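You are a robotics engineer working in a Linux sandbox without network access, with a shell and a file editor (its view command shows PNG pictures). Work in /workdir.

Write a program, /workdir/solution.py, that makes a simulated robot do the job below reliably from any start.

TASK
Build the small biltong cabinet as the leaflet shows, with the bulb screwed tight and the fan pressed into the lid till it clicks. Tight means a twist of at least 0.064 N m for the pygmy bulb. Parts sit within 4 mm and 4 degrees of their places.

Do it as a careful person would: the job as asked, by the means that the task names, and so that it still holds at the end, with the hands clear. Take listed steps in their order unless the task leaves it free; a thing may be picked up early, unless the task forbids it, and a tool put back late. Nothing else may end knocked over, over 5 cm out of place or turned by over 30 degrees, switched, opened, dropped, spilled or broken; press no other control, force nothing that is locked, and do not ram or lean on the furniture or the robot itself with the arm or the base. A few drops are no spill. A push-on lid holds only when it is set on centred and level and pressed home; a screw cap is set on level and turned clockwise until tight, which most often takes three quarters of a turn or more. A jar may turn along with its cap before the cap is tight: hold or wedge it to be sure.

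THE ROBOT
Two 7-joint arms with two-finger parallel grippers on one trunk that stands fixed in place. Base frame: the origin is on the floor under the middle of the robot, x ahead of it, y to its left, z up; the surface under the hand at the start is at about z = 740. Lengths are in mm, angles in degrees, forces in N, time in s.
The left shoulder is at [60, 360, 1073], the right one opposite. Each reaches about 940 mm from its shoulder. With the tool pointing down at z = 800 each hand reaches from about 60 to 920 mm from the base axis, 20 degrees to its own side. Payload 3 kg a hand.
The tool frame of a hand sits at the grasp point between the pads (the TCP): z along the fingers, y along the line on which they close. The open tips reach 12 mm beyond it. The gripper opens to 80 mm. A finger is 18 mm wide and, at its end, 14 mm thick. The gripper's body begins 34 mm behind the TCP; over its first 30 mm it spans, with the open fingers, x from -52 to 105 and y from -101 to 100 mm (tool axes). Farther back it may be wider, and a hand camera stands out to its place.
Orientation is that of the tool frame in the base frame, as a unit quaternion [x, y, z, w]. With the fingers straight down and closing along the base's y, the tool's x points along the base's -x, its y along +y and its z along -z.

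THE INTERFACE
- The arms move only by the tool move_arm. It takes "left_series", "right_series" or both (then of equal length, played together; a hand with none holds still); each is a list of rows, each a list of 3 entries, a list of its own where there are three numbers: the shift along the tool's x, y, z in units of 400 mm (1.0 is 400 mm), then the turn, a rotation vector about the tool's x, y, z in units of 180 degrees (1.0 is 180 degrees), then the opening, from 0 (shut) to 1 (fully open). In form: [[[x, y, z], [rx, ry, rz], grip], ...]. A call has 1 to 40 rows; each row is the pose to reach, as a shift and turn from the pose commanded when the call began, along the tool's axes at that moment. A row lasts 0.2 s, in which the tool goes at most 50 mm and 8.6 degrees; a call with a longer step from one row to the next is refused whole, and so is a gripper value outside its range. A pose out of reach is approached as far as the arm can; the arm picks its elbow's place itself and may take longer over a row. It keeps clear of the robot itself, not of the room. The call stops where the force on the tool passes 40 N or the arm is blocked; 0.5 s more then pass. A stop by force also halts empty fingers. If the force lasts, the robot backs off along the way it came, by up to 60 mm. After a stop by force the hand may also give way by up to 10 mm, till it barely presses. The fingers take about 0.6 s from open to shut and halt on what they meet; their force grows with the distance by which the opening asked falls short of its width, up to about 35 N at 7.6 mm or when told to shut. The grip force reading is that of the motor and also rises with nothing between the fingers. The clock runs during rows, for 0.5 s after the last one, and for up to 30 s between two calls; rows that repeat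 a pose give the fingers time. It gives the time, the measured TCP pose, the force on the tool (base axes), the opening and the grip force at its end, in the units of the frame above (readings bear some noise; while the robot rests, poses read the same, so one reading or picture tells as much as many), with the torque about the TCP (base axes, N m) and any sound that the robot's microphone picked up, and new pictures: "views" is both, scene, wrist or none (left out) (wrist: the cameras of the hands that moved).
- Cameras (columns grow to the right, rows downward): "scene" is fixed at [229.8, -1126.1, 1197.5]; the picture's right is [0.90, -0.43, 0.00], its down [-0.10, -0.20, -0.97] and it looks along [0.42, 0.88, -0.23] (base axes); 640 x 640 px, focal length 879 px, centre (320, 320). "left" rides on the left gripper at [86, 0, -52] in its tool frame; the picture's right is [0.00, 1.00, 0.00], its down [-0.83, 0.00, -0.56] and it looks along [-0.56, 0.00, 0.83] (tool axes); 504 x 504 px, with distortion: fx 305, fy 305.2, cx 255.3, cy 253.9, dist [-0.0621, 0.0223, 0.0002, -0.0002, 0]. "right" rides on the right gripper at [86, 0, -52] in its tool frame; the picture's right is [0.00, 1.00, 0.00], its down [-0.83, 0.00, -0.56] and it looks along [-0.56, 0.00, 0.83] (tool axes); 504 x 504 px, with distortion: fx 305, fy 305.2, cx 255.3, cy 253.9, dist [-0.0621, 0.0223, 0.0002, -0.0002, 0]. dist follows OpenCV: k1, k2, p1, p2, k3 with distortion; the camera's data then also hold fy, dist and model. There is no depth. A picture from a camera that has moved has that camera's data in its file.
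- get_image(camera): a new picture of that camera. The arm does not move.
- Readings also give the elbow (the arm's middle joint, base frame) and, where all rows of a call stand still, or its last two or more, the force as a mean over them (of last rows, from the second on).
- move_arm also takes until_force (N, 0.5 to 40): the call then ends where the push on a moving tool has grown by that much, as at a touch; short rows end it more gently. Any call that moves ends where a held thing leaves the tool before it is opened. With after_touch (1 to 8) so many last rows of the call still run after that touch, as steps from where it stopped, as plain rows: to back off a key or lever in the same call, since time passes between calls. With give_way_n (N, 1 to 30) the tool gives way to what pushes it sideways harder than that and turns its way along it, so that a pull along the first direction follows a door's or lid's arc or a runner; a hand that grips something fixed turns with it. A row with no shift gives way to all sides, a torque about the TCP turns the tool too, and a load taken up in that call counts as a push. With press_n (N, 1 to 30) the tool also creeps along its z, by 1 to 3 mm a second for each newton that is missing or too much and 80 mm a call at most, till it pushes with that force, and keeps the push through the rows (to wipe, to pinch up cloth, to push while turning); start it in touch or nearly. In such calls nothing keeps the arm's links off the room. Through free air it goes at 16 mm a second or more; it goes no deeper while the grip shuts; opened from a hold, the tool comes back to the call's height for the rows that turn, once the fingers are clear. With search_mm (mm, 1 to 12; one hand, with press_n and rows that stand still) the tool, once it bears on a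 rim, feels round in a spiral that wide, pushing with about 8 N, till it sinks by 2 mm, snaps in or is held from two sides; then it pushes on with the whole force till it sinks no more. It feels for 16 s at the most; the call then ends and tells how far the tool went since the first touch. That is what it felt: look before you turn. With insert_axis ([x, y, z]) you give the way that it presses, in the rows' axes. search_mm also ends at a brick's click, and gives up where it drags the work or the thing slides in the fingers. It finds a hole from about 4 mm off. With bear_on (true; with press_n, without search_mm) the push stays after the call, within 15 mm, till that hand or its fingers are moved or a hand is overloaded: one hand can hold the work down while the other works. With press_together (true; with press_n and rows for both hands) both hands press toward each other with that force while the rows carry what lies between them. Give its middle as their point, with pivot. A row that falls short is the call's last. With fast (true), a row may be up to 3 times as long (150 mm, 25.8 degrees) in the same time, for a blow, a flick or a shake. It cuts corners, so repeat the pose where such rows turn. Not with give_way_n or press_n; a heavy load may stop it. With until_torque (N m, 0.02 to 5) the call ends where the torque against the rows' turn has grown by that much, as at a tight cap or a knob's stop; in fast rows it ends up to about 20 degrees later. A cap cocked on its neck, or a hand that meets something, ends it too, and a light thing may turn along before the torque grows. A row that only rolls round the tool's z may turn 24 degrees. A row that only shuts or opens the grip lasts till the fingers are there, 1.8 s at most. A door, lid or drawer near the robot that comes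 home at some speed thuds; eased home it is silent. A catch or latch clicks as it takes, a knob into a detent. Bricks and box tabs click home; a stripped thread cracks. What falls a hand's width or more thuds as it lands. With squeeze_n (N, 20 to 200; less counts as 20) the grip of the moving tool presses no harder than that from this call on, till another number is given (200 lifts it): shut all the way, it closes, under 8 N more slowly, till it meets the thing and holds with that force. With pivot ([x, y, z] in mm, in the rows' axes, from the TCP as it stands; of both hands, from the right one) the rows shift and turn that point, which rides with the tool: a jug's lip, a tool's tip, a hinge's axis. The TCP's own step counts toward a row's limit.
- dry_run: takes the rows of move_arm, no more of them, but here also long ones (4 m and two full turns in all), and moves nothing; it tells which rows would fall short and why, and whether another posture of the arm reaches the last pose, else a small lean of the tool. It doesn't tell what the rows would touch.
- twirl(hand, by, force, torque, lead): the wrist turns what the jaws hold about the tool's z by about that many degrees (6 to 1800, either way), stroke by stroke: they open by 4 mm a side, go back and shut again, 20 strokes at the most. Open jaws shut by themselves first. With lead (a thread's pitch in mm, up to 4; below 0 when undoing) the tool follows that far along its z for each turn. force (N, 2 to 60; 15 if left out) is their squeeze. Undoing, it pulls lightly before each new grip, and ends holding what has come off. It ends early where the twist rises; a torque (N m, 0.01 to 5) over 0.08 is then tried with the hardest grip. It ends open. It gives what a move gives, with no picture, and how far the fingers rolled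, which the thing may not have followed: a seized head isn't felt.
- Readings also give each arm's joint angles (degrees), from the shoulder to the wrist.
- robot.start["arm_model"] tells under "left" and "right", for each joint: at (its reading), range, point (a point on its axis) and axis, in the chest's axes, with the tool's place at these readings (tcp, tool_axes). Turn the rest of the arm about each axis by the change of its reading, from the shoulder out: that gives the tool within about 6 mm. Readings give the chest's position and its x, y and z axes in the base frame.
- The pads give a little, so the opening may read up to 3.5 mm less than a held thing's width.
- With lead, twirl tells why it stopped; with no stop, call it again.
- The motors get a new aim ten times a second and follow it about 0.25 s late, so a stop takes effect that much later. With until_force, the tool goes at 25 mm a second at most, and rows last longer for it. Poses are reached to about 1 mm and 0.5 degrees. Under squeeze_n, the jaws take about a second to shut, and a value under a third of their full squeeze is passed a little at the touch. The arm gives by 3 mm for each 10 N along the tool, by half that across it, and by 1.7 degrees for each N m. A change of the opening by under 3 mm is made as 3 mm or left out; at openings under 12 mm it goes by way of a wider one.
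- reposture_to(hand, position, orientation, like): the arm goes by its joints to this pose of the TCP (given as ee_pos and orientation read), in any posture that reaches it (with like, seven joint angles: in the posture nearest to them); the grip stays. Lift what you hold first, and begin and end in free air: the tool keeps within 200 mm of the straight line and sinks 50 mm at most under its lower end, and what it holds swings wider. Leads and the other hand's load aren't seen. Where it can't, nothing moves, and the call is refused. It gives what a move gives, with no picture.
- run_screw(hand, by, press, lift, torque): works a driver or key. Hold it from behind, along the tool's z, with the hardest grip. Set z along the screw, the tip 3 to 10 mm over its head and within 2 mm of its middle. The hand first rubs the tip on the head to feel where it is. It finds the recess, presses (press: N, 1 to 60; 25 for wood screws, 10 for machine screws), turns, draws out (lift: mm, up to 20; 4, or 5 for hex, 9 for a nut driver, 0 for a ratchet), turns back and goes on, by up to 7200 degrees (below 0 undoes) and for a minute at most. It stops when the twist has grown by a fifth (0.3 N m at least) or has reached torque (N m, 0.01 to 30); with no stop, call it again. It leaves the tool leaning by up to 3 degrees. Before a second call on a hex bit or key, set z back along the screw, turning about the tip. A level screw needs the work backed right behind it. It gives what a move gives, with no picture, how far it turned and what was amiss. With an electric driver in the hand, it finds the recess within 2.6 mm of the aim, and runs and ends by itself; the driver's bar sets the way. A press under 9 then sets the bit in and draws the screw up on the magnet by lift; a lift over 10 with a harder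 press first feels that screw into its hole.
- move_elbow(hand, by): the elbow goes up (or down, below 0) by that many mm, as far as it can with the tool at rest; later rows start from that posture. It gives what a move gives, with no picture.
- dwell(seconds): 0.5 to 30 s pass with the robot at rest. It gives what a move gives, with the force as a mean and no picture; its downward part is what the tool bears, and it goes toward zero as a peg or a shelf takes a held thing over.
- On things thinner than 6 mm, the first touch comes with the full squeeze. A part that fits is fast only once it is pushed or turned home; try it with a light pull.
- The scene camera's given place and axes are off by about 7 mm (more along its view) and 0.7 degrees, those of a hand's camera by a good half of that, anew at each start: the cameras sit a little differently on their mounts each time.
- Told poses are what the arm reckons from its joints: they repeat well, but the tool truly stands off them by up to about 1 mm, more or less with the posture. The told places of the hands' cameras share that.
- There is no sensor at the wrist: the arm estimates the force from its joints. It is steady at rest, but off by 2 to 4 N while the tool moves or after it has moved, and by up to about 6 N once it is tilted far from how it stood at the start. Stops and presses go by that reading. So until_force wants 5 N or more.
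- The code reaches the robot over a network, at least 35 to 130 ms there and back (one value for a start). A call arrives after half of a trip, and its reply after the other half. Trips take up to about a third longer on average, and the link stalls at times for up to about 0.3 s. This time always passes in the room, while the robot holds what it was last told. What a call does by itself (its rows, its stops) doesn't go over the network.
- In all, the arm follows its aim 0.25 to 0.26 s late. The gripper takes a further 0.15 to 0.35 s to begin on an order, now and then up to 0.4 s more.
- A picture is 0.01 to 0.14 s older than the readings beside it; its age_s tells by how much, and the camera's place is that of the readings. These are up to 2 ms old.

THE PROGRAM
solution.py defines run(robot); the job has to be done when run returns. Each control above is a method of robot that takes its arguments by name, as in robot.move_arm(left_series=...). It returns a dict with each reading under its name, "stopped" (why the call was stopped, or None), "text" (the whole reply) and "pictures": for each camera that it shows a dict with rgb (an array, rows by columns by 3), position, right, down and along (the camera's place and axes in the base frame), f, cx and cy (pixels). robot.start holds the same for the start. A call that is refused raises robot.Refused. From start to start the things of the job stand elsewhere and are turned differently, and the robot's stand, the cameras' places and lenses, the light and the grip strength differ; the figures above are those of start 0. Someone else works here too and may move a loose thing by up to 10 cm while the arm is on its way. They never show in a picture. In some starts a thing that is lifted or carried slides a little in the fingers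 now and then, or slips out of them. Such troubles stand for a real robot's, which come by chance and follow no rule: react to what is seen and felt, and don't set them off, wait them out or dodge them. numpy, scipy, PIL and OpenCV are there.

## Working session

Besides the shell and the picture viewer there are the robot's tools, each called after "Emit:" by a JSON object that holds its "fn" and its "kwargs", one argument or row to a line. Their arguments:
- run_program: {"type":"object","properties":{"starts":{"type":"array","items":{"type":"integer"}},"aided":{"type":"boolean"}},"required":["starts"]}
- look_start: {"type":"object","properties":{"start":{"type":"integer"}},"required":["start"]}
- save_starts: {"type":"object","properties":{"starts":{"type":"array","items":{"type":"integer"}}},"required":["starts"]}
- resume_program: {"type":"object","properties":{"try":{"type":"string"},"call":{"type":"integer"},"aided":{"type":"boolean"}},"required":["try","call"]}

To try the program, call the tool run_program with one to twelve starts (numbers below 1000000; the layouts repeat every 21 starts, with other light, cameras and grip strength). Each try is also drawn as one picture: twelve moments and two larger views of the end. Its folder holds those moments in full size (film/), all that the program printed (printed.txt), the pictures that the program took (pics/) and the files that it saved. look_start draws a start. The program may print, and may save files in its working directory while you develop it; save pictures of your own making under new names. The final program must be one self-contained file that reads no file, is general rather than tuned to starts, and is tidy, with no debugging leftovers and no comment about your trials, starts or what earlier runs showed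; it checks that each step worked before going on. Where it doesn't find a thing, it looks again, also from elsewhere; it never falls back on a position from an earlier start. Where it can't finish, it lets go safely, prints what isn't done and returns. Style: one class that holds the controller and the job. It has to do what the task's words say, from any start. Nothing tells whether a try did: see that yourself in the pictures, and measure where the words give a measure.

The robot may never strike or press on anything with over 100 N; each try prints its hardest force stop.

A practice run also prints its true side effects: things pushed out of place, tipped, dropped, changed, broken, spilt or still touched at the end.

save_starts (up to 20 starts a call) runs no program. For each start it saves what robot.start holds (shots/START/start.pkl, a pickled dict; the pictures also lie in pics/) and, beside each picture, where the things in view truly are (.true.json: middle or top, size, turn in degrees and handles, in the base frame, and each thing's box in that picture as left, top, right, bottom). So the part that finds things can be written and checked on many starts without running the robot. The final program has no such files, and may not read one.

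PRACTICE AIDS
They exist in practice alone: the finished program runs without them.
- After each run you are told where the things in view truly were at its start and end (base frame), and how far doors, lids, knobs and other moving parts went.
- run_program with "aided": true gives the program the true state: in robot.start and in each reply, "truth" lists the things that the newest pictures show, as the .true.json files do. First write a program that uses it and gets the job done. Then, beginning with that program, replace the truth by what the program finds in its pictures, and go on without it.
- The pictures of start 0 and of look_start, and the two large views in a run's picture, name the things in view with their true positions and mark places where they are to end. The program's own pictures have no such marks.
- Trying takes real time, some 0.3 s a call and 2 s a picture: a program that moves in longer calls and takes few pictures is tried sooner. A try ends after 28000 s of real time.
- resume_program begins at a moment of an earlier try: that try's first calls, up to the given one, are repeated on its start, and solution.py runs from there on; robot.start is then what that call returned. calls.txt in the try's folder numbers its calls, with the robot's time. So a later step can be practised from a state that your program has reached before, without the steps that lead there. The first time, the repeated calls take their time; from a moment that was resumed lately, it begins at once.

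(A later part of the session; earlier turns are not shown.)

```bash
cd /workdir; wc -l src/*.py; cat src/1_head.py src/2_parts.py
```

```text
  193 src/1_head.py
  122 src/2_parts.py
  300 src/3_vision.py
  197 src/4_motion.py
  740 src/5_job.py
 1552 total
"""Build the small biltong cabinet: base, bulb, shield, posts, panels, rods, lid and fan.

Lengths are in mm and angles in degrees. A pose is a 4 x 4 matrix in the robot's base frame.
A part's own frame has its origin in the middle of its foot and z up; a rod's lies on its axis.
"""
from itertools import groupby, islice, product, takewhile
from types import SimpleNamespace

import cv2
import numpy as np
from numpy.linalg import inv, norm
from scipy.ndimage import map_coordinates
from scipy.spatial.transform import Rotation

# The robot and its workspace.
TABLE, TABLE_EDGE = 740.0, 510.0
WORKSPACE = ((TABLE_EDGE, 950), (-290, 690))
SHOULDER = {"left": np.array([60, 360, 1073.0]), "right": np.array([60, -360, 1073.0])}
REACH = 712
ROLL_MIDDLE = {"left": -45, "right": 45}
WOUND = 65  # the third joint's angle beyond which the first may run into its limit
FINGERS_DOWN = np.diag([-1.0, 1.0, -1.0, 1.0])
PARKED = {"left": (400, 550, 1050), "right": (420, -400, 1050)}
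TRAVEL_HEIGHT = 1025
HOVER = 8

# Both hands reach the site with their fingers straight down; the siding is clear of the finished cabinet.
SITE = (598, 160)
SIDING = (560, -150)
# Panels are carried along the open lane before the racks. One that lies flat is turned in the clearing, and then drawn
# to where it overhangs the table: its middle, and the way its top points.
LANE = ((660, 540), (650, 375))
CLEARING = (560, 450)
OVERHANG = ((545, 500), 160)

# Sweeps of the survey: hand, its place, its heading and pitch. Calibration: distance, heading, pitch, roll.
SWEEPS = [[("left", (700, 550, 1060), 0, -15), ("left", (680, 380, 1060), 0, -10), ("left", (680, 190, 1040), -20, 0),
           ("right", (660, -30, 1025), 20, 0), ("right", (720, -150, 1025), 0, 0)],
          [("left", (720, 420, 1060), 70, 0), ("left", (640, 470, 1060), 30, 0), ("left", (720, 150, 1040), -45, 0),
           ("right", (700, 30, 1050), 45, 0), ("right", (640, -120, 1040), -20, 0)],
          [("left", (520, 480, 1060), 0, 0), ("left", (500, 250, 1060), 0, 0), ("right", (500, -100, 1040), 0, 0)]]
CALIBRATION_VIEWS = [(260, 0, 0, 0), (180, 0, -25, 0), (230, 70, -10, 0), (330, 35, 0, 0), (220, 20, -10, -18),
                     (220, -20, -10, 18), (230, -70, -10, 0)]
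EDGE_DIRECTIONS = 16
PLAUSIBLE = 0.28  # how well a picture must bear out a pose that is already known closely
SWUNG = 2.5  # a turn in the fingers that shows beyond doubt
CORNERS = np.mgrid[-1:2:2, -1:2:2, -1:2:2].reshape(3, -1).T

# The leaflet's steps after the base: the part, its place and its turn in the base's frame.
SOCKETS = [(60, -85), (60, 85), (-60, -85), (-60, 85)]
STEPS = [("bulb", (0, 0, 44.5), 0), ("shield", (0, 0, 34.5), 0), *[("post", (x, y, 10), 0) for x, y in SOCKETS],
         *[("end panel", (0, y, 35), 0) for y in (-85, 85)], *[("clear panel", (x, 0, 35), 90) for x in (-60, 60)],
         *[("rod", (x, 0, 188), 90) for x in (31, 0, -31)], ("lid", (0, 0, 197), 0), ("fan", (0, 0, 214), 0)]

# size: half length, half width, bottom and top. symmetry: the turn that leaves it the same, 0 if round.
# tint: a disc in log(R/G), log(G/B), measured against the table. rest: its height as it is laid out.
# sure: how well a picture must bear it out.
WOOD, RED = (0.14, 0.30, 0.27), (0.55, 0.4, 0.5)
LOOKS = {
    "base": dict(size=(81, 106, 0, 34.5), symmetry=180, tint=WOOD, rest=0, sure=0.56),
    "lid": dict(size=(81, 106, 0, 15.5), symmetry=180, tint=WOOD, rest=0, sure=0.62),
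    "post": dict(size=(10, 10, 0, 195), symmetry=90, tint=RED, rest=6, sure=0.45),
    "end panel": dict(size=(55, 2, 0, 168), symmetry=180, tint=WOOD, rest=8, sure=0.43),
    "clear panel": dict(size=(80, 2, 0, 168), symmetry=180, tint=(-0.4, -0.1, 0.36), rest=8, sure=0.4),
    "rod": dict(size=(100, 6, -6, 6), symmetry=180, tint=(0.3, 0.45, 0.33), rest=24, sure=0.7),
    "fan": dict(size=(23, 23, 0, 32), symmetry=0, tint=(-0.55, -0.65, 0.6), rest=0, sure=0.5),
    "shield": dict(size=(28, 28, 0, 69), symmetry=0, tint=(-0.05, -0.1, 0.4), rest=0, sure=0.62),
    "bulb": dict(size=(13.3, 13.3, 0, 55), symmetry=0, tint=(-0.06, -0.08, 0.34), rest=4, sure=0.55),
    "post top": dict(size=(10, 10, 0, 195), symmetry=90, tint=RED, rest=10, sure=0.4),
    "frame": dict(size=(70, 95, 0, 205), symmetry=180, tint=RED, rest=0, sure=0.4),
}
RACKS = {"post": (23, 23, -6, 26), "end panel": (45, 12, -8, 40), "clear panel": (45, 12, -8, 40),
         "rod": (70, 18, -24, 4), "bulb": (18, 18, -4, 14)}
BOSSES = {"base": (14, 14, 34.5, 57), "lid": (21, 21, 15.5, 32)}

# grip: the grasp point's offset towards the camera, its height, and the steps in which the hand may turn round it.
# jaws: their width on it and around it, and their squeeze. heading: the hand's best one, against its arm.
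# lean: the tool axis about which the hand may lean to reach it, and how far.
# play: how far it may shift along and turn about the heading, the jaws' line and the vertical in the fingers.
# overlook: the offset from its seat, outwards and up, at which the camera sees both. rim: the height at which it
# would be caught if it missed. stop: the height at which it comes to rest. tolerance: how well it is lined up.
HANDLING = {
    "base": dict(hands=("left", "right"), grip=(0, 57, 10), jaws=(27.5, 60, 200), heading=0, lean=(1, 48),
                 play=(4, 2, 4, 1, 2, 15)),
    "bulb": dict(hands=("right",), grip=(0, 42, 10), jaws=(26.5, 48, 20), heading=0, lean=(1, 0),
                 play=(1, 0.7, 2, 0, 2, 0), overlook=(0, 110), rim=12, stop=7.5, tolerance=0.7),
    "shield": dict(hands=("right", "left"), grip=(0, 63, 10), jaws=(56.2, 80, 20), heading=180, lean=(1, 48),
                   play=(2, 1, 2, 0, 2, 0), overlook=(0, 100), rim=5.5, stop=0, tolerance=0.8),
    "post": dict(hands=("left",), grip=(0, 172.5, 90), jaws=(20.2, 44, 200), heading=0, lean=(0, 0),
                 play=(2, 0.8, 2, 0.6, 1.5, 0.8), overlook=(0, 55), rim=24.5, stop=0, tolerance=0.4),
    "end panel": dict(hands=("left",), grip=(15.5, 145.5, 180), jaws=(4, 28, 200), heading=0, lean=(0, 7),
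                      play=(3, 0.5, 2, 0.2, 1, 0.3), overlook=(30, 182), rim=170, stop=0, tolerance=0.6),
    "clear panel": dict(hands=("left",), grip=(45, 145.5, 180), jaws=(4, 28, 200), heading=0, lean=(0, 7),
                        play=(3, 0.5, 2, 0.2, 1, 0.3), overlook=(30, 182), rim=170, stop=0, tolerance=0.6),
    "rod": dict(hands=("right",), grip=(20, 2.5, 180), jaws=(10.8, 18, 200), heading=0, lean=(1, 0),
                play=(3, 0.6, 2, 0, 2, 0.6), overlook=(0, 120), rim=21, stop=0, tolerance=0.9),
    "lid": dict(hands=("right",), grip=(0, 31.5, 10), jaws=(53.2, 80, 200), heading=180, lean=(1, 48),
                play=(2, 1, 2, 0.6, 1.5, 8), overlook=(0, 35), rim=8, stop=0, tolerance=1.0),
    "fan": dict(hands=("right",), grip=(0, 29, 10), jaws=(44.8, 66, 200), heading=0, lean=(1, 36),
                play=(2, 0.8, 2, 0, 2, 0), overlook=(0, 110), rim=15, stop=1.2, tolerance=0.6),
}
# Where else a stray part may be gripped, to be put down and taken again; the turn about its length by which it yields
# to the jaws; and the tilts at which it may be let go: it rights itself from the small ones, and lies at 90.
SPARE_GRIPS = {
    "post": ([(0, 0, z) for z in (165, 130, 97.5)], (0, 0, 20), (0, 90)),
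    "rod": ([(x, 0, 0) for x in (45, -45, 80, -80)], (20, 0, 0), (0,)),
    "shield": ([(0, 0, z) for z in (55, 38, 18)], (0, 0, 0), (0, 12, 24, 90)),
    "bulb": ([(0, 0, 37)], (0, 0, 0), (90,)),
    "fan": ([(0, 0, 16)], (0, 0, 0), (0, 15, 30, 45, 90)),
}
SKEW = 25  # how far the jaws may come askew at such a grip


class CabinetBuilder:
    """Finds the parts with the hand cameras, and puts them together with both arms."""

    def __init__(self, robot):
        self.robot = robot
        self.random = np.random.default_rng(0)
        self.parts = self.describe_parts()
        self.tool, self.width, self.joints, self.sounds = {}, {}, {}, ""
        self.read(robot.start)
        self.first_posture = dict(self.joints)
        self.opening = {hand: min(width, 80) for hand, width in self.width.items()}
        self.mounts = {hand: [inv(self.tool[hand]) @ self.camera_pose(robot.start["pictures"][hand])]
                       for hand in SHOULDER}
        self.mount_error = {hand: np.eye(4) for hand in SHOULDER}
        self.grey = {}
        self.loose = []  # (part, pose) of what is known to lie about
        self.built = []  # (part, place in the cabinet)
        self.racks = []  # (rack, pose)
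        self.lost = {}  # for a kind of part, where one that has gone astray was last
        self.load = None
        self.cabinet = None

    # ------------------------------------------------------------------ geometry

    @staticmethod
    def frame(shift=(0, 0, 0), turn=(0, 0, 0)):
        """A pose, or a stack of poses, from shifts and rotation vectors."""
        turn = np.asarray(turn, float)
        pose = np.tile(np.eye(4), turn.shape[:-1] + (1, 1))
        pose[..., :3, :3] = Rotation.from_rotvec(turn, degrees=True).as_matrix()
        pose[..., :3, 3] = shift
        return pose

    @staticmethod
    def turn_of(pose):
        return Rotation.from_matrix(pose[:3, :3]).as_rotvec(degrees=True)

    @staticmethod
    def yaw_of(pose):
        return np.degrees(np.arctan2(pose[1, 0], pose[0, 0]))

    @staticmethod
    def apply(pose, points):
        return np.asarray(points, float) @ pose[:3, :3].T + pose[:3, 3]

    @staticmethod
    def unit(vectors):
        return vectors / np.maximum(norm(vectors, axis=-1, keepdims=True), 1e-9)

    @staticmethod
    def box(low, high):
        """A box, as the map that takes the cube from -1 to 1 onto it."""
        low, high = np.array(low, float), np.array(high, float)
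        box = np.diag([*(high - low) / 2, 1.0])
        box[:3, 3] = (high + low) / 2
        return box

    def outside(self, box, points):
        """How far points lie from a box; below zero inside it."""
        excess = (np.abs(self.apply(inv(box), points)) - 1) * norm(box[:3, :3], axis=0)
        return norm(np.maximum(excess, 0), axis=-1) + np.minimum(excess.max(-1), 0)

    def raised(self, pose, height):
        return self.frame((0, 0, height)) @ pose

    @staticmethod
    def is_upright(pose):
        return pose[2, 2] > np.cos(np.radians(25))

    @staticmethod
    def wrapped(angle, period=360):
        return (angle + period / 2) % period - period / 2

    def centre(self, part, pose):
        return self.apply(pose, part.box[:3, 3])

    def turned(self, part, turn):
        """The move that turns a part about its middle, in its own frame."""
        return self.frame(part.box[:3, 3], turn) @ self.frame(-part.box[:3, 3])

    # ------------------------------------------------------------------ the parts' shapes
    # A shape is a list of samples (point, surface normal, direction into the face).
    # Samples of a round skin have no such direction: they count where they lie on the silhouette.

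    def face(self, corners, normal=(0, 0, 1)):
        """The border of a flat face, counter-clockwise about its normal; clockwise for a hole."""
        corners, samples = np.array(corners, float), []
        for start, end in zip(corners, np.roll(corners, -1, 0)):
            length, along = norm(end - start), self.unit(end - start)
            trim = min(1.5, length / 4)
            for step in np.linspace(trim, length - trim, int(np.clip(length / 4, 5, 30))):
                samples.append([start + step * along, normal, np.cross(normal, along)])
        return np.array(samples)

    def rectangle(self, x, y, half_x, half_y, z):
        return [(x + a * half_x, y + b * half_y, z) for a, b in ((-1, -1), (1, -1), (1, 1), (-1, 1))]

    def prism(self, section, height):
        """Both ends and the outer side faces of an upright prism."""
        section = np.array(section, float)
        low, high = (np.c_[section, np.full(len(section), z)] for z in (0, height))
        faces = [self.face(high), self.face(low[::-1], (0, 0, -1))]
        for i in range(len(section)):
            normal = self.unit(np.cross(low[i] - low[i - 1], (0, 0, 1)))
            if (low @ normal).max() < low[i] @ normal + 0.1:
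                faces.append(self.face([low[i - 1], low[i], high[i], high[i - 1]], normal))
        return np.concatenate(faces)

    @staticmethod
    def revolve(rings, count):
        """Turn samples that lie in the x-z plane about the z axis."""
        turns = Rotation.from_euler("z", np.arange(count) * 360 / count, degrees=True).as_matrix()
        return np.einsum("tij,rsj->rtsi", turns, np.array(rings, float)).reshape(-1, 3, 3)

    def circle(self, radius, z):
        return self.revolve([[(radius, 0, z), (0, 0, 1), (-1, 0, 0)]], max(32, int(2.4 * radius)))

    def rims(self, radius, height):
        """Where a cylinder's wall ends."""
        return self.revolve([[(radius, 0, 0), (1, 0, 0), (0, 0, 1)], [(radius, 0, height), (1, 0, 0), (0, 0, -1)]], 48)

    def skin(self, profile):
        """A surface of revolution from its (radius, height) corners, bottom to top."""
        profile, rings, previous = np.array(profile, float), [], None
        for start, end in zip(profile, profile[1:]):
            slope = np.arctan2(start[0] - end[0], end[1] - start[1])
            places = [(start, a) for a in np.arange(previous, slope, 0.2)] if previous is not None else []
            count = max(2, int(norm(end - start) / 4))
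            places += [(start + (end - start) * (k + 0.5) / count, slope) for k in range(count)]
            rings += [[(r, 0, z), (np.cos(a), 0, np.sin(a)), (0, 0, 0)] for (r, z), a in places]
            previous = slope
        return self.revolve(rings, 72)

    def moved(self, pose, shape):
        shape = shape @ pose[:3, :3].T
        shape[:, 0] += pose[:3, 3]
        return shape

    def shape_at(self, part, pose):
        return self.moved(pose, part.shape if self.is_upright(pose) else part.tipped_shape)

    def describe_shapes(self):
        """What shows of each part when it stands, and when it is tipped."""
        corner = np.array([(10, -2.5), (4, -2.5), (4, 2.5), (10, 2.5), (10, 10)])
        grooved = np.concatenate([corner @ self.frame(turn=(0, 0, 90 * k))[:2, :2].T for k in range(4)])
        post_top = self.face(np.c_[grooved, np.full(len(grooved), 195)])
        notch = ((8.7, 168), (7, 164.5), (7, 147), (-7, 147), (-7, 164.5), (-8.7, 168))
        notches = [(x + dx, z) for x in (31, 0, -31) for dx, z in notch]
        stand_up, lay_down = self.frame((0, 2, 0), (90, 0, 0)), self.frame((-100, 0, 0), (0, 90, 0))
        collar = [[(26.5, 0, 32), (-1, 0, 0.1), (1, 0, 0)], [(26.5, 0, 15.5), (1, 0, 0), (0, 0, -1)]]
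        shapes = {
            "base": [self.face(self.rectangle(0, 0, 81, 106, 34.5))]
                    + [self.face(self.rectangle(x, y, 10.5, 10.5, 34.5)[::-1]) for x, y in SOCKETS],
            "bulb": [self.skin([(0, 17.5), (7.8, 17.5), (13.25, 26.8), (13.25, 46.7), (5, 55), (0, 55)]),
                     self.circle(5, 55)],
            "shield": [self.circle(28.1, 69)],
            "post": [self.prism(grooved, 195)],
            "post top": [post_top],
            "frame": [self.moved(self.frame((x, y, 10)), post_top) for x, y in SOCKETS],
            "end panel": [self.moved(stand_up, self.prism([(-55, 0), (55, 0), (55, 168), *notches, (-55, 168)], 4))],
            "clear panel": [self.moved(stand_up, self.prism([(-80, 0), (80, 0), (80, 168), (-80, 168)], 4))],
            "rod": [self.moved(lay_down, self.skin([(0, 0), (6, 0), (6, 200), (0, 200)]))],
            "lid": [self.face(self.rectangle(0, 0, 81, 106, 15.5)), self.revolve(collar, 64)],
            "fan": [self.circle(23, 32), self.skin([(0, 0), (23, 0), (23, 32)])],
        }
        flanks = {"shield": [self.skin([(28.1, 0), (28.1, 69), (0, 77)]), self.rims(28.1, 69)],
                  "fan": [self.rims(23, 32)], "bulb": [self.skin([(0, 0), (6.8, 3), (6.8, 17.5)])]}
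        return {name: (np.concatenate(pieces), np.concatenate(pieces + flanks.get(name, [])))
                for name, pieces in shapes.items()}

    def solid(self, half_x, half_y, bottom, top):
        """A box, and points that fill it."""
        low, high = (-half_x, -half_y, bottom), (half_x, half_y, top)
        ticks = [np.linspace(a, b, int((b - a) / 12) + 3) for a, b in zip(low, high)]
        return SimpleNamespace(box=self.box(low, high), bulk=np.stack(np.meshgrid(*ticks), -1).reshape(-1, 3), top=top)

    def describe_parts(self):
        parts, shapes = {}, self.describe_shapes()
        for name, looks in LOOKS.items():
            part = parts[name] = self.solid(*looks["size"])
            vars(part).update(looks, **HANDLING.get(name, {}), name=name)
            part.shape, part.tipped_shape = shapes[name]
            part.radii = np.sqrt((part.box[:3, :3] ** 2).sum() - np.diag(part.box)[:3] ** 2)
            part.rack = self.solid(*RACKS[name]) if name in RACKS else None
            part.spare_spots, part.yielding, part.tilts = SPARE_GRIPS.get(name, ([], (0, 0, 0), (0,)))
            part.ends = [self.turned(part, (turn, 0, 0)) for turn in (0, 180)[:1 + (name in ("post", "clear panel"))]]
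            if name in BOSSES:
                part.bulk = np.r_[part.bulk, self.solid(*BOSSES[name]).bulk]
            if not part.symmetry:
                radius = part.size[0]
                part.bulk[:, :2] *= radius / np.maximum(norm(part.bulk[:, :2], axis=1, keepdims=True), radius)
        return parts

    def pad_borders(self, hand):
        """The edges of the black finger pads that a hand's own camera sees, in the tool frame."""
        y, samples = self.width[hand] / 2 + 9.4, []
        for s in (-1, 1):
            samples += [[(9, s * y, z), (1, 0, 0), (0, -s, 0)] for z in np.linspace(-4, 8.5, 10)]
            samples += [[(9, s * (y - dy), 9.95), (1, 0, 0), (0, 0, -1)] for dy in np.linspace(1, 7, 10)]
            samples += [[(-9, s * (y - dy), -4.95), (0, 0, -1), (1, 0, 0)] for dy in np.linspace(2, 7, 10)]
        return np.array(samples, float)
```

```bash
cd /workdir; cat src/3_vision.py
```

```text
    # ------------------------------------------------------------------ seeing

    def camera_pose(self, picture):
        axes = np.array([picture["right"], picture["down"], picture["along"]]).T
        return self.frame(picture["position"], self.turn_of(axes))

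    def look(self, hand):
        """A new picture. Its camera's place also tells the tool's pose, more finely than the readings."""
        picture = self.robot.get_image(camera=hand)["pictures"][hand]
        camera = self.camera_pose(picture)
        self.mounts[hand].append(inv(self.tool[hand]) @ camera)
        mount = np.mean(self.mounts[hand], axis=0)
        self.tool[hand] = camera @ inv(self.frame(mount[:3, 3], self.turn_of(mount)))
        rgb = picture["rgb"].astype(np.float32)
        view = SimpleNamespace(hand=hand, camera=camera, tool=self.tool[hand], rgb=rgb, size=np.array(rgb.shape[1::-1]),
                               focal=np.array([picture["f"], picture.get("fy", picture["f"])]),
                               centre=np.array([picture["cx"], picture["cy"]]),
                               dist=picture.get("dist", np.zeros(5)), gripper=[], tint=None)
        logs = np.log(cv2.GaussianBlur(rgb, (0, 0), 1.0) + 4)
        view.chroma = logs[..., :2] - logs[..., 1:]
        if hand not in self.grey:
            self.attune(view)
        view.chroma -= self.grey[hand]
        view.gripper = self.own_boxes(hand)
        return view

    def attune(self, view):
        """Learn a camera's colour cast from the table, and its rough place on its mount from the hand's own pads."""
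        spots = np.mgrid[slice(*WORKSPACE[0], 10), slice(*WORKSPACE[1], 10)].reshape(2, -1).T
        pixels = self.project(view, np.c_[spots, np.full(len(spots), TABLE)])
        columns, rows = pixels[self.in_picture(view, pixels)].astype(int).T
        self.grey[view.hand] = np.median(view.chroma[rows, columns], axis=0)
        pads = SimpleNamespace(tipped_shape=self.pad_borders(view.hand), tint=(0, 0, 0.7), symmetry=0, top=0)
        pose, quality = self.fit([view], pads, view.tool, (18, 18, 18, 0, 0, 0))
        if quality > 0.55:
            self.mount_error[view.hand] = self.frame(view.camera[:3, :3].T @ (view.tool - pose)[:3, 3])

    def own_boxes(self, hand):
        """The parts of the gripper that stand in its camera's way."""
        inner = self.width[hand] / 2 - 0.5
        boxes = [self.box((-60, -110, -120), (36, 110, -33))]
        for side in (-1, 1):
            boxes.append(self.box((-11, side * inner, -12), (11, side * (inner + 18), 13)))
            boxes.append(self.box((-14, side * (inner + 3), -34), (14, side * (inner + 34), -6)))
        return [self.tool[hand] @ box for box in boxes]

    def project(self, view, points):
        seen = self.apply(inv(view.camera @ self.mount_error[view.hand]), points)
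        x, y = (seen[..., k] / np.maximum(seen[..., 2], 1.0) for k in (0, 1))
        k1, k2, p1, p2, k3 = view.dist
        r2 = np.minimum(x * x + y * y, 3)
        gain = 1 + r2 * (k1 + r2 * (k2 + r2 * k3))
        bent = (x * gain + 2 * p1 * x * y + p2 * (r2 + 2 * x * x), y * gain + p1 * (r2 + 2 * y * y) + 2 * p2 * x * y)
        return np.stack(bent, -1) * view.focal + view.centre

    @staticmethod
    def in_picture(view, pixels):
        inside = (pixels > 5) & (pixels < view.size - 6)
        return inside[..., 0] & inside[..., 1]

    def outline(self, view, shape, hidden):
        """The samples that show as edges: their points, their inward normals in the picture, their share."""
        eye = (view.camera @ self.mount_error[view.hand])[:3, 3]
        sight = self.unit(eye - shape[:, 0])
        facing = (sight * shape[:, 1]).sum(1)
        is_round = ~shape[:, 2].any(1)
        beside_grazing_face = np.abs((sight * shape[:, 2]).sum(1) + 0.025) < 0.025
        shows = np.where(is_round, np.abs(facing) < 0.044, (facing > 0.1) & ~beside_grazing_face)
        points, normal, inward = shape[shows].transpose(1, 0, 2)
        is_round = is_round[shows, None]
        tangent = np.cross(normal, np.where(is_round, sight[shows], inward))
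        pixels, along, into = self.project(view, [points, points + tangent, points + np.where(is_round, -normal, inward)])
        across = self.unit(along - pixels)[:, ::-1] * (-1, 1)
        across *= np.where((across * (into - pixels)).sum(1) < 0, -1, 1)[:, None]
        free = self.in_picture(view, pixels)
        for box in hidden:
            to_box = inv(box)
            start, ray = self.apply(to_box, eye)[:, None], to_box[:3, :3] @ (points - eye).T + 1e-9
            walls = (-1 - start) / ray, (1 - start) / ray
            free &= np.minimum(*walls).max(0) > np.maximum(*walls).min(0, initial=0.97)
        return points[free], across[free], free.sum() / max(len(free), 1)

    def edge_maps(self, view, part):
        """For each direction, how surely a pixel lies on an edge that has the part's tint on that side."""
        smooth = cv2.GaussianBlur(view.rgb, (0, 0), 0.9)
        level = smooth.mean(2, keepdims=True) + 25
        gx, gy = (cv2.Sobel(smooth, cv2.CV_32F, a, 1 - a, scale=1 / 8) / level for a in (1, 0))
        xx, yy, xy = ((a * b).sum(2) for a, b in ((gx, gx), (gy, gy), (gx, gy)))
        offset = (view.chroma - np.float32(part.tint[:2])) / part.tint[2]
        tinted = np.exp(-(offset * offset).sum(2) ** 2)
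        maps = []
        for angle in np.arange(EDGE_DIRECTIONS) * 2 * np.pi / EDGE_DIRECTIONS:
            c, s = np.float32(np.cos(angle)), np.float32(np.sin(angle))
            across = np.abs(c * c * xx + 2 * c * s * xy + s * s * yy)
            edge = np.maximum(np.sqrt(across) - 1.5 * np.sqrt(np.abs(xx + yy - across)), 0) ** 2
            beside = np.roll(tinted, (-round(2.4 * s), -round(2.4 * c)), (0, 1))
            maps.append(255 * edge / (edge + 0.03 ** 2) * beside)
        return np.rint(maps).astype(np.uint8)

    def layers(self, view, part, slack):
        """Edge maps that forgive a miss of about so many pixels."""
        if view.tint != part.tint:
            view.tint, view.maps = part.tint, {0: self.edge_maps(view, part)}
        if slack not in view.maps:
            disc = cv2.getStructuringElement(cv2.MORPH_ELLIPSE, (2 * slack - 1,) * 2)
            view.maps[slack] = np.array([cv2.GaussianBlur(cv2.dilate(layer, disc), (0, 0), slack * 0.5)
                                         for layer in view.maps[0]])
        return view.maps[slack]

    def scores(self, view, maps, points, across, moves):
        """How well an outline lies on the edge maps after each of the given moves."""
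        pick = np.linspace(0, len(points) - 1, min(len(points), 120)).astype(int)
        layers = np.rint(np.arctan2(across[pick, 1], across[pick, 0]) * EDGE_DIRECTIONS / (2 * np.pi)).astype(int)
        pixels = self.project(view, (moves[:, :3] @ np.c_[points[pick], np.ones(len(pick))].T).transpose(0, 2, 1))
        columns, rows = np.rint(pixels.clip(0, view.size - 1)).astype(int).transpose(2, 0, 1)
        return (maps[layers % EDGE_DIRECTIONS, rows, columns] * self.in_picture(view, pixels)).mean(1) / 255

    def find_edges(self, view, points, across, reach):
        """The strongest change of colour within so many pixels across each sample."""
        steps = np.arange(-reach - 1.5, reach + 1.6, 0.5)
        pixels = self.project(view, points)
        beside = np.array([-1, 0, 1.0])[:, None, None, None] * (across[:, ::-1] * (-1, 1))[:, None]
        spots = pixels[:, None] + steps[:, None] * across[:, None] + beside
        colour = np.stack([map_coordinates(view.rgb[..., k], [spots[..., 1], spots[..., 0]], order=1, mode="nearest")
                           for k in range(3)], -1).mean(0)
        change = norm(colour[:, 4:] + colour[:, 3:-1] - colour[:, 1:-3] - colour[:, :-4], axis=-1) / 2
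        best = change[:, 1:-1].argmax(1) + 1
        before, peak, after = (change[np.arange(len(best)), best + k] for k in (-1, 0, 1))
        shift = steps[best + 2] + 0.25 * (before - after) / np.minimum(before - 2 * peak + after, -1e-6)
        weight = (peak >= np.maximum(before, after)) * peak ** 2 / (peak ** 2 + 12 ** 2)
        return pixels + (shift * (weight > 0))[:, None] * across, weight

    def refine(self, sights, pivot, spread, reaches, start):
        """Robust least squares on edges. A sight is (view, shape, boxes that hide it, whether it may move).

        Six unknowns move the shapes about the pivot and six more the camera on its mount;
        spread tells how far each may plausibly go."""
        prior = np.diag(4 / np.maximum(spread, 1e-3) ** 2)
        x = np.array(start, float)

        def posed(values):
            move = pivot @ self.frame(values[:3], values[3:6]) @ inv(pivot)
            mount = self.frame(values[6:9], values[9:])
            return [(SimpleNamespace(**{**vars(view), "camera": view.camera @ mount}), move if moves else np.eye(4))
                    for view, _, _, moves in sights]

        def misses(values):
            return np.concatenate([((self.project(view, self.apply(move, points)) - edges) * across).sum(1)
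                                   for (view, move), (points, across, edges, _) in zip(posed(values), matches)])

        for reach in reaches:
            matches = []
            for (view, move), (_, shape, hidden, _) in zip(posed(x), sights):
                points, across, _ = self.outline(view, self.moved(move, shape), hidden)
                matches.append((self.apply(inv(move), points), across, *self.find_edges(view, points, across, reach)))
            miss, strength = misses(x), np.concatenate([match[3] for match in matches])
            slopes = np.stack([(misses(x + step) - miss) / 0.01 for step in np.eye(12) * 0.01], 1)
            change = np.zeros(12)
            for scale in np.geomspace(reach, max(0.4, reach / 8), 6):
                weight = 4 * strength / (1 + ((miss + slopes @ change) / scale) ** 2) ** 2
                change = -np.linalg.solve(slopes.T @ (slopes * weight[:, None]) + prior,
                                          slopes.T @ (weight * miss) + prior @ x)
            x += change
        return x

    def things(self):
        """All parts whose poses are known, but for the one in the hand."""
        return self.loose + [(part, self.cabinet @ place) for part, place in self.built]

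    def screens(self, view, part, pose):
        """The boxes that may hide some of a part: the gripper, the other parts, the racks."""
        others = self.things()
        if self.load and self.load.part is not part:
            others.append((self.load.part, self.load_pose()))
        boxes = [at @ other.box for other, at in others if norm(self.centre(other, at) - self.centre(part, pose)) > 15]
        if not self.is_upright(pose):
            boxes += [at @ rack.box for rack, at in self.racks]
        elif part.top > 100:
            boxes.append(self.box((0, -1000, 0), (2000, 1000, TABLE + 45)))
        return view.gripper + boxes

    def outlines(self, views, part, pose):
        """The part's outline in those of the pictures that show some of it."""
        shape = self.shape_at(part, pose)
        outlines = [(view, *self.outline(view, shape, self.screens(view, part, pose))) for view in views]
        return [outline for outline in outlines if len(outline[1]) >= 12]

    def support(self, outlines, part, slack, moves):
        """How well the pictures bear out an outline after each of the moves (0 to 1)."""
        total = sum(share * self.scores(view, self.layers(view, part, slack), points, across, moves)
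                    for view, points, across, share in outlines)
        return total / sum(share for *_, share in outlines) if outlines else np.zeros(len(moves))

    def quality(self, views, part, pose):
        return self.support(self.outlines(views, part, pose), part, 1, np.eye(4)[None])[0]

    def fit(self, views, part, pose, spread, pivot=None, slack=3):
        """The part's pose near a guess, and how well the pictures bear it out.

        spread is how far the guess may be off: shifts along and turns about the pivot's axes."""
        pivot = pose if pivot is None else pivot
        spread, outlines = np.array(spread, float), self.outlines(views, part, pose)
        spread[5] *= part.symmetry > 0 or abs(pivot[:3, 2] @ pose[:3, 2]) < 0.9
        if not outlines:
            return pose, 0.0
        tries = self.random.uniform(-1, 1, (1500, 6)) * self.random.uniform(0.3, 1.3, (1500, 1)).clip(0, 1)
        for forgiven, steps in ((slack, (0.2, 0.12)), (slack // 3, (0.1, 0.05, 0.03))):
            for step in steps:
                moves = pivot @ self.frame(tries[:, :3] * spread[:3], tries[:, 3:] * spread[3:]) @ inv(pivot)
                merit = self.support(outlines, part, forgiven, moves) - 0.01 * (tries * tries).sum(1)
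                best = tries[np.argsort(-merit)[:25]]
                tries = np.r_[best, np.repeat(best, 20, 0) + self.random.normal(0, step, (500, 6))].clip(-1, 1)
        sights = [(view, self.shape_at(part, pose), self.screens(view, part, pose), True) for view, *_ in outlines]
        x = self.refine(sights, pivot, np.r_[spread, np.zeros(6)], (2, 1.5, 1), np.r_[best[0] * spread, np.zeros(6)])
        pose = pivot @ self.frame(x[:3], x[3:6]) @ inv(pivot) @ pose
        return pose, self.quality(views, part, pose)

    def fit_resting(self, view, part, pose, shift, turn):
        """A fit of a part whose height is known from what it rests on. The shift may be a pair: along it and across."""
        pivot = self.frame((*self.centre(part, pose)[:2], pose[2, 3]), (0, 0, self.yaw_of(pose)))
        found, quality = self.fit([view], part, pose, (*np.broadcast_to(shift, 2), 2, 0, 0, turn), pivot)
        return self.raised(found, pose[2, 3] - found[2, 3]), quality

    def prominence(self, view, part, pose):
        """One if the picture has the part's top and most of its outline in plain sight, else less."""
        share = self.outline(view, self.shape_at(part, pose), self.screens(view, part, pose))[2]
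        return min(1, share / 0.5) * self.in_picture(view, self.project(view, self.apply(pose, (0, 0, part.top))))

    def guesses(self, view, part, rest, count, slack=3):
        """Where in the workspace the picture may show the part, resting in the given way: the best few poses."""
        layers = self.layers(view, part, slack)
        size = norm(rest[:2, :3] @ part.box[:3, :3])
        step = slack * (4 / 3 if size > 50 else 1)
        shifts = np.mgrid[-48:48:step, -48:48:step, :1].reshape(3, -1).T
        moves = self.frame(shifts, np.zeros_like(shifts))
        yaws = np.arange(0, max(part.symmetry, 1) if self.is_upright(rest) else 360, min(15, 110 * slack / size))
        hidden = view.gripper + self.screens(view, part, rest)[::-1][:int(part.top > 100 and self.is_upright(rest))]
        guesses = []
        for tile in np.mgrid[slice(*WORKSPACE[0], 96), slice(*WORKSPACE[1], 96), :1].reshape(3, -1).T + (40, 40, 0):
            seen = self.in_picture(view, self.project(view, tile + shifts + (0, 0, self.apply(rest, part.bulk)[:, 2].max())))
            away = min(norm(tile[:2] - SHOULDER[hand][:2]) for hand in getattr(part, "hands", SHOULDER))
            if seen.mean() < 0.2 or norm(tile[:2] - view.camera[:2, 3]) > 440 or away > 930:
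                continue
            for yaw in yaws:
                pose = self.frame(tile, (0, 0, yaw)) @ rest
                points, across, share = self.outline(view, self.shape_at(part, pose), hidden)
                if share < 0.3:
                    continue
                few = slice(None, None, len(points) // 12 + 1)
                likely = moves[np.argsort(-self.scores(view, layers, points[few], across[few], moves) * seen)[:40]]
                merit = self.scores(view, layers, points, across, likely) * min(1, share / 0.6)
                guesses += [(merit[k], likely[k] @ pose) for k in np.argsort(-merit)[:6] if merit[k] > 0.25]
        poses = []
        for _, pose in sorted(guesses, key=lambda guess: -guess[0]):
            if len(poses) < count and all(norm((pose - other)[:3, 3]) > 8 + size / 5 for other in poses):
                poses.append(pose)
        return poses

    def search(self, view, part, height, count=1):
        """Where the picture shows the part standing at a height: (pose, quality)s, the best first."""
        fits = [self.fit_resting(view, part, pose, 8, 300 / norm(part.size[:2]))
                for pose in self.guesses(view, part, self.frame((0, 0, height)), 3 * count + 1)]
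        return sorted([(pose, quality * self.prominence(view, part, pose)) for pose, quality in fits], key=lambda hit: -hit[1])

    def search_fallen(self, views, part, floor):
        """Where the pictures together show a part that may lie or lean anyhow, near a height: (pose, quality)s."""
        depths, guesses = self.frame(np.outer(np.arange(-70, 36, 5), (0, 0, 1)), np.zeros((22, 3))), []
        for tilt, view in product((0, 35, 65, 90), views):
            rest = self.frame(turn=(0, tilt, 0) if part.name == "rod" else (tilt, 0, 0))
            bulk = self.apply(rest, part.bulk)
            rest = self.frame((*-bulk.mean(0)[:2], floor + 10 - bulk[:, 2].min())) @ rest
            for guess in self.guesses(view, part, rest, 12, 6):
                sight = self.camera_towards(view, self.centre(part, guess))
                nearer = (self.frame(-lift * sight[:3, 2]) @ guess for lift in (0, 20, 40))
                for pose in islice((pose for pose in nearer if self.is_vacant(part, pose, touching=True)), 1):
                    sight, outlines = self.camera_towards(view, self.centre(part, pose)), self.outlines(views, part, pose)
                    merit = self.support(outlines, part, 9, sight @ depths @ inv(sight)).max()
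                    guesses.append((merit * self.coverage(outlines), pose, sight))
        tried, hits = [], []
        for _, pose, sight in sorted(guesses, key=lambda guess: -guess[0]):
            if len(hits) < 24 and sum(norm(other - sight[:3, 3]) < 50 for other in tried) < 6:
                tried.append(sight[:3, 3])
                hits.append(self.fit_free(views, part, self.fit(views, part, pose, (12, 12, 70, 25, 25, 8), sight, 9)[0]))
        return hits

    @staticmethod
    def coverage(outlines):
        """One if at least two pictures show a part well, else less."""
        return min(1, sorted([0, 0] + [share for *_, share in outlines])[-2] / 0.5)

    def camera_towards(self, view, point):
        """A frame at the point whose z runs along the camera's line of sight to it."""
        turn = Rotation.align_vectors([point - view.camera[:3, 3]], [(0, 0, 1)])[0]
        return self.frame(point, turn.as_rotvec(degrees=True))

    def fit_free(self, views, part, pose):
        """A fit in all six ways."""
        pivot = pose @ self.frame(part.box[:3, 3])
        pose, quality = self.fit(views, part, pose, np.r_[6, 6, 6, np.minimum(25, 400 / part.radii)], pivot)
        return pose, quality * self.coverage(self.outlines(views, part, pose))
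```

```bash
cd /workdir; cat src/4_motion.py
```

```text
    # ------------------------------------------------------------------ moving

    def read(self, reply):
        for hand in SHOULDER:
            turn = Rotation.from_quat(reply[hand + "_orientation"]).as_rotvec(degrees=True)
            self.tool[hand] = self.frame(reply[hand + "_ee_pos"], turn)
            self.width[hand], self.joints[hand] = reply[hand + "_gripper_width"], reply[hand + "_joint angles"]
        self.sounds += str(reply.get("heard", ""))
        return reply

    def call(self, control, **arguments):
        """One call to the robot. A load that has left the fingers ends the step."""
        try:
            reply = self.read(getattr(self.robot, control)(**arguments))
        except self.robot.Refused as refusal:
            raise RuntimeError(f"a move was refused: {refusal}") from refusal
        load = self.load
        if load and ("left the tool" in str(reply["stopped"]) or self.width[load.hand] < 0.6 * load.part.jaws[0]):
            self.lost[load.part.name], self.load = self.load_pose(), None
            self.set_jaws(load.hand, load.part.jaws[1])
            raise RuntimeError(f"the {load.part.name} slipped out of the fingers")
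        return reply

    def attitude(self, heading, pitch=0, roll=0):
        """Fingers down with the camera looking along the heading, then leant about the tool's y and x."""
        return (self.frame(turn=(0, 0, heading)) @ FINGERS_DOWN
                @ self.frame(turn=(0, -pitch, 0)) @ self.frame(turn=(roll, 0, 0)))

    @staticmethod
    def bearing(hand, pose):
        x, y, _ = pose[:3, 3] - SHOULDER[hand]
        return np.degrees(np.arctan2(y, x))

    def split(self, hand, pose):
        """A tool pose as position, lean and heading; the heading is counted from the middle of the wrist's range."""
        lean = self.unit(np.cross((0, 0, -1), pose[:3, 2])) * np.degrees(np.arccos(min(1, -pose[2, 2])))
        middle = self.bearing(hand, pose) + ROLL_MIDDLE[hand]
        heading = middle + self.wrapped(self.yaw_of(self.frame(turn=-lean) @ pose @ FINGERS_DOWN) - middle)
        return np.r_[pose[:3, 3], lean[:2], heading]

    def path(self, hand, goal, step, eased=False):
        """Poses from here to the goal, turning the way round that the wrist allows."""
        start = self.split(hand, self.tool[hand])
        change = self.split(hand, goal) - start
        count = int(max(norm(change[:3]) / step, (norm(change[3:5]) + abs(change[5])) / 8)) + 1
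        strides = np.r_[1 / 3, 2 / 3, np.ones(max(count - 2, 0)), 2 / 3, 1 / 3] if eased else np.ones(count)
        states = start + np.outer(np.cumsum(strides) / strides.sum(), change)
        return [self.frame(state[:3], (*state[3:5], 0)) @ self.attitude(state[5]) for state in states]

    def rows(self, hand, poses):
        return {hand + "_series": [[(shift[:3, 3] / 400).tolist(), (self.turn_of(shift) / 180).tolist(), self.opening[hand] / 80]
                                   for shift in inv(self.tool[hand]) @ np.array(poses)]}

    def play(self, hand, poses, **options):
        return self.call("move_arm", **self.rows(hand, poses), **options)

    def move(self, hand, goal, step, **options):
        """Go straight to the goal, in as many calls as it takes. Tells whether the arm was stopped."""
        for _ in range(8):
            poses = self.path(hand, goal, step, eased=not options)
            turning = norm(self.split(hand, goal)[3:] - self.split(hand, self.tool[hand])[3:]) > 140
            batch = poses[:18 if turning else 40]
            stopped = bool(self.play(hand, batch, **options)["stopped"])
            if stopped or len(batch) == len(poses):
                break
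        return stopped

    def go(self, hand, goal, step=40):
        """A move through free air, seen through to its end."""
        for _ in range(3):
            miss = inv(self.tool[hand]) @ goal
            if norm(miss[:3, 3]) < 2.5 and norm(self.turn_of(miss)) < 1.2:
                return
            if self.move(hand, goal, step):
                raise RuntimeError("the hand met something on its way")
        if norm(self.tool[hand][:3, 3] - goal[:3, 3]) > 10:
            raise RuntimeError("the hand doesn't get there")

    def set_jaws(self, hand, opening, **options):
        self.opening[hand] = opening
        self.play(hand, [self.tool[hand]] * 3, **options)

    def overreach(self, hand, pose):
        """How far a tool pose lies beyond the arm's reach; below zero within it."""
        wrist = self.apply(pose, (0, 0, -207)) - SHOULDER[hand]
        along = wrist @ pose[:3, 2]
        return np.hypot(along, norm(wrist - along * pose[:3, 2]) - 88) - REACH

    def in_reach(self, hand, pose):
        """The pose, drawn towards the shoulder as far as the arm needs."""
        inward = self.frame(2 * self.unit((SHOULDER[hand] - pose[:3, 3]) * (1, 1, 0)))
        for _ in range(200):
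            if self.overreach(hand, pose) > 0:
                pose = inward @ pose
        return pose

    def strain(self, hand, pose, heading):
        """How awkward a tool pose is for the arm, given the best heading; infinite if it is out of range."""
        state, beyond = self.split(hand, pose), self.overreach(hand, pose)
        roll = state[5] - self.bearing(hand, pose)
        if beyond > 4 or abs(roll - ROLL_MIDDLE[hand]) > 150:
            return np.inf
        return 0.1 * abs(self.wrapped(roll - heading)) + 0.5 * norm(state[3:5]) + max(0, beyond + 14)

    def body_boxes(self, hand, pose):
        """The room that the gripper's body, its camera and the wrist take, in the frame of the tool at a pose."""
        wrist = pose @ self.frame((0, 0, -207))
        wrist = self.frame(wrist[:3, 3], (0, 0, self.bearing(hand, wrist))) @ self.box((-290, -160, -60), (-20, 85, 60))
        return [self.box((-52, -101, -280), (45, 101, -34)), self.box((45, -45, -280), (105, 45, -34)),
                self.box((-65, -65, -280), (65, 65, -100)), inv(pose) @ wrist]

    def finger_box(self, opening):
        return self.box((-10, -opening / 2 - 15, -34), (10, opening / 2 + 15, 12))

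    def obstacles(self, things):
        """Points that fill these things and line the table's edge."""
        edge = np.linspace((TABLE_EDGE, WORKSPACE[1][0], TABLE), (TABLE_EDGE, WORKSPACE[1][1], TABLE), 100)
        return np.concatenate([edge] + [self.apply(pose, thing.bulk) for thing, pose in things])

    def clearance(self, pose, boxes, points):
        """The least distance from boxes that ride with the tool to the points and to the table."""
        table, gaps = self.box((TABLE_EDGE, -2000, 0), (2000, 2000, TABLE)), []
        for box in pose @ np.array(boxes):
            corners = self.apply(box, CORNERS)
            near = ((points > corners.min(0) - 40) & (points < corners.max(0) + 40)).all(1)
            gaps += [self.outside(table, corners).min(), self.outside(box, points[near]).min(initial=40)]
        return min(gaps)

    def room(self, hand, pose, points, *boxes):
        """The clearance of a hand's body at a pose, and of further boxes that ride with it."""
        return self.clearance(pose, self.body_boxes(hand, pose) + list(boxes), points)

    def cross(self, hand, goal, floor):
        """Go to the goal in level stretches, no higher over the floor than the things on the way demand."""
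        tip, sag = (self.load.held @ self.load.part.box, 12) if self.holds(hand) else (self.finger_box(80), 0)
        points = self.obstacles(self.things() + self.racks)
        poses = [self.raised(pose, -pose[2, 3]) for pose in [self.tool[hand], *self.path(hand, goal, 20)]]
        needs = np.full(len(poses), float(floor))
        for k, pose in enumerate(poses):
            while self.room(hand, self.raised(pose, needs[k] - sag), points, tip) < 20:
                needs[k] += 12
        needs = np.minimum(np.maximum.accumulate(needs), np.maximum.accumulate(needs[::-1])[::-1])
        levels = np.maximum(needs[:-1], needs[1:])
        for level, stretch in groupby(range(len(levels)), levels.__getitem__):
            stretch = list(stretch)
            for pose in (poses[stretch[0]], poses[stretch[-1] + 1]):
                self.go(hand, self.in_reach(hand, self.raised(pose, level)))
        self.go(hand, self.in_reach(hand, goal))

    def holds(self, hand):
        return bool(self.load) and self.load.hand == hand

    def unwind(self, hand):
        """Rise, and take the first posture again if the arm has wound its upper joints against each other."""
        if abs(self.joints[hand][2]) > WOUND and not self.holds(hand):
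            state = self.split(hand, self.tool[hand])
            self.move(hand, self.in_reach(hand, self.frame((*state[:2], PARKED[hand][2] + 30)) @ self.attitude(state[5])), 30)
            self.call("reposture_to", hand=hand, position=list(PARKED[hand]), like=list(self.first_posture[hand]),
                      orientation=Rotation.from_matrix(FINGERS_DOWN[:3, :3]).as_quat().tolist())

    def fly(self, hand, goal):
        """Carry a load low, and an empty hand high. A steep lean is taken up and given up aloft, on the spot."""
        if norm(self.split(hand, self.tool[hand])[3:5]) < 55:
            self.unwind(hand)
        states = np.array([self.split(hand, pose) for pose in (self.tool[hand], goal)])
        floor = states[:, 2].min() if self.holds(hand) else max(TRAVEL_HEIGHT, *states[:, 2])
        for x, y, _, *lean, heading in states:
            if norm(lean) > 55 and norm((states[1] - states[0])[3:5]) > 30:
                floor = TRAVEL_HEIGHT
                self.cross(hand, self.frame((x, y, floor)) @ self.attitude(heading), floor)
        self.cross(hand, goal, floor)

    def park(self, hand):
        if norm(self.tool[hand][:3, 3] - PARKED[hand]) > 20:
            self.fly(hand, self.frame(PARKED[hand]) @ self.attitude(0))

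    def travel(self, hand, goal):
        self.park("left" if hand == "right" else "right")
        self.fly(hand, goal)

    def aimed(self, hand, target, distance, attitude):
        """The tool pose from which the camera looks at the target."""
        return self.in_reach(hand, self.frame(target - self.apply(attitude @ self.mounts[hand][0], (0, 0, distance))) @ attitude)

    def view_from(self, hand, target, distance, turn):
        """A picture of the target from one side, and from further off where the hand has no room."""
        attitude = self.attitude(self.bearing(hand, self.frame(target)) + turn)
        points = self.obstacles(self.things())
        while self.room(hand, self.aimed(hand, target, distance, attitude), points, self.finger_box(80)) < 30:
            distance += 15
        self.travel(hand, self.aimed(hand, target, distance, attitude))
        return self.look(hand)

    def can_follow(self, hand, poses):
        """Whether the arm, as it reckons itself, gets through these poses from where it is."""
        return "every row is in reach" in self.robot.dry_run(**self.rows(hand, poses))["text"]
```

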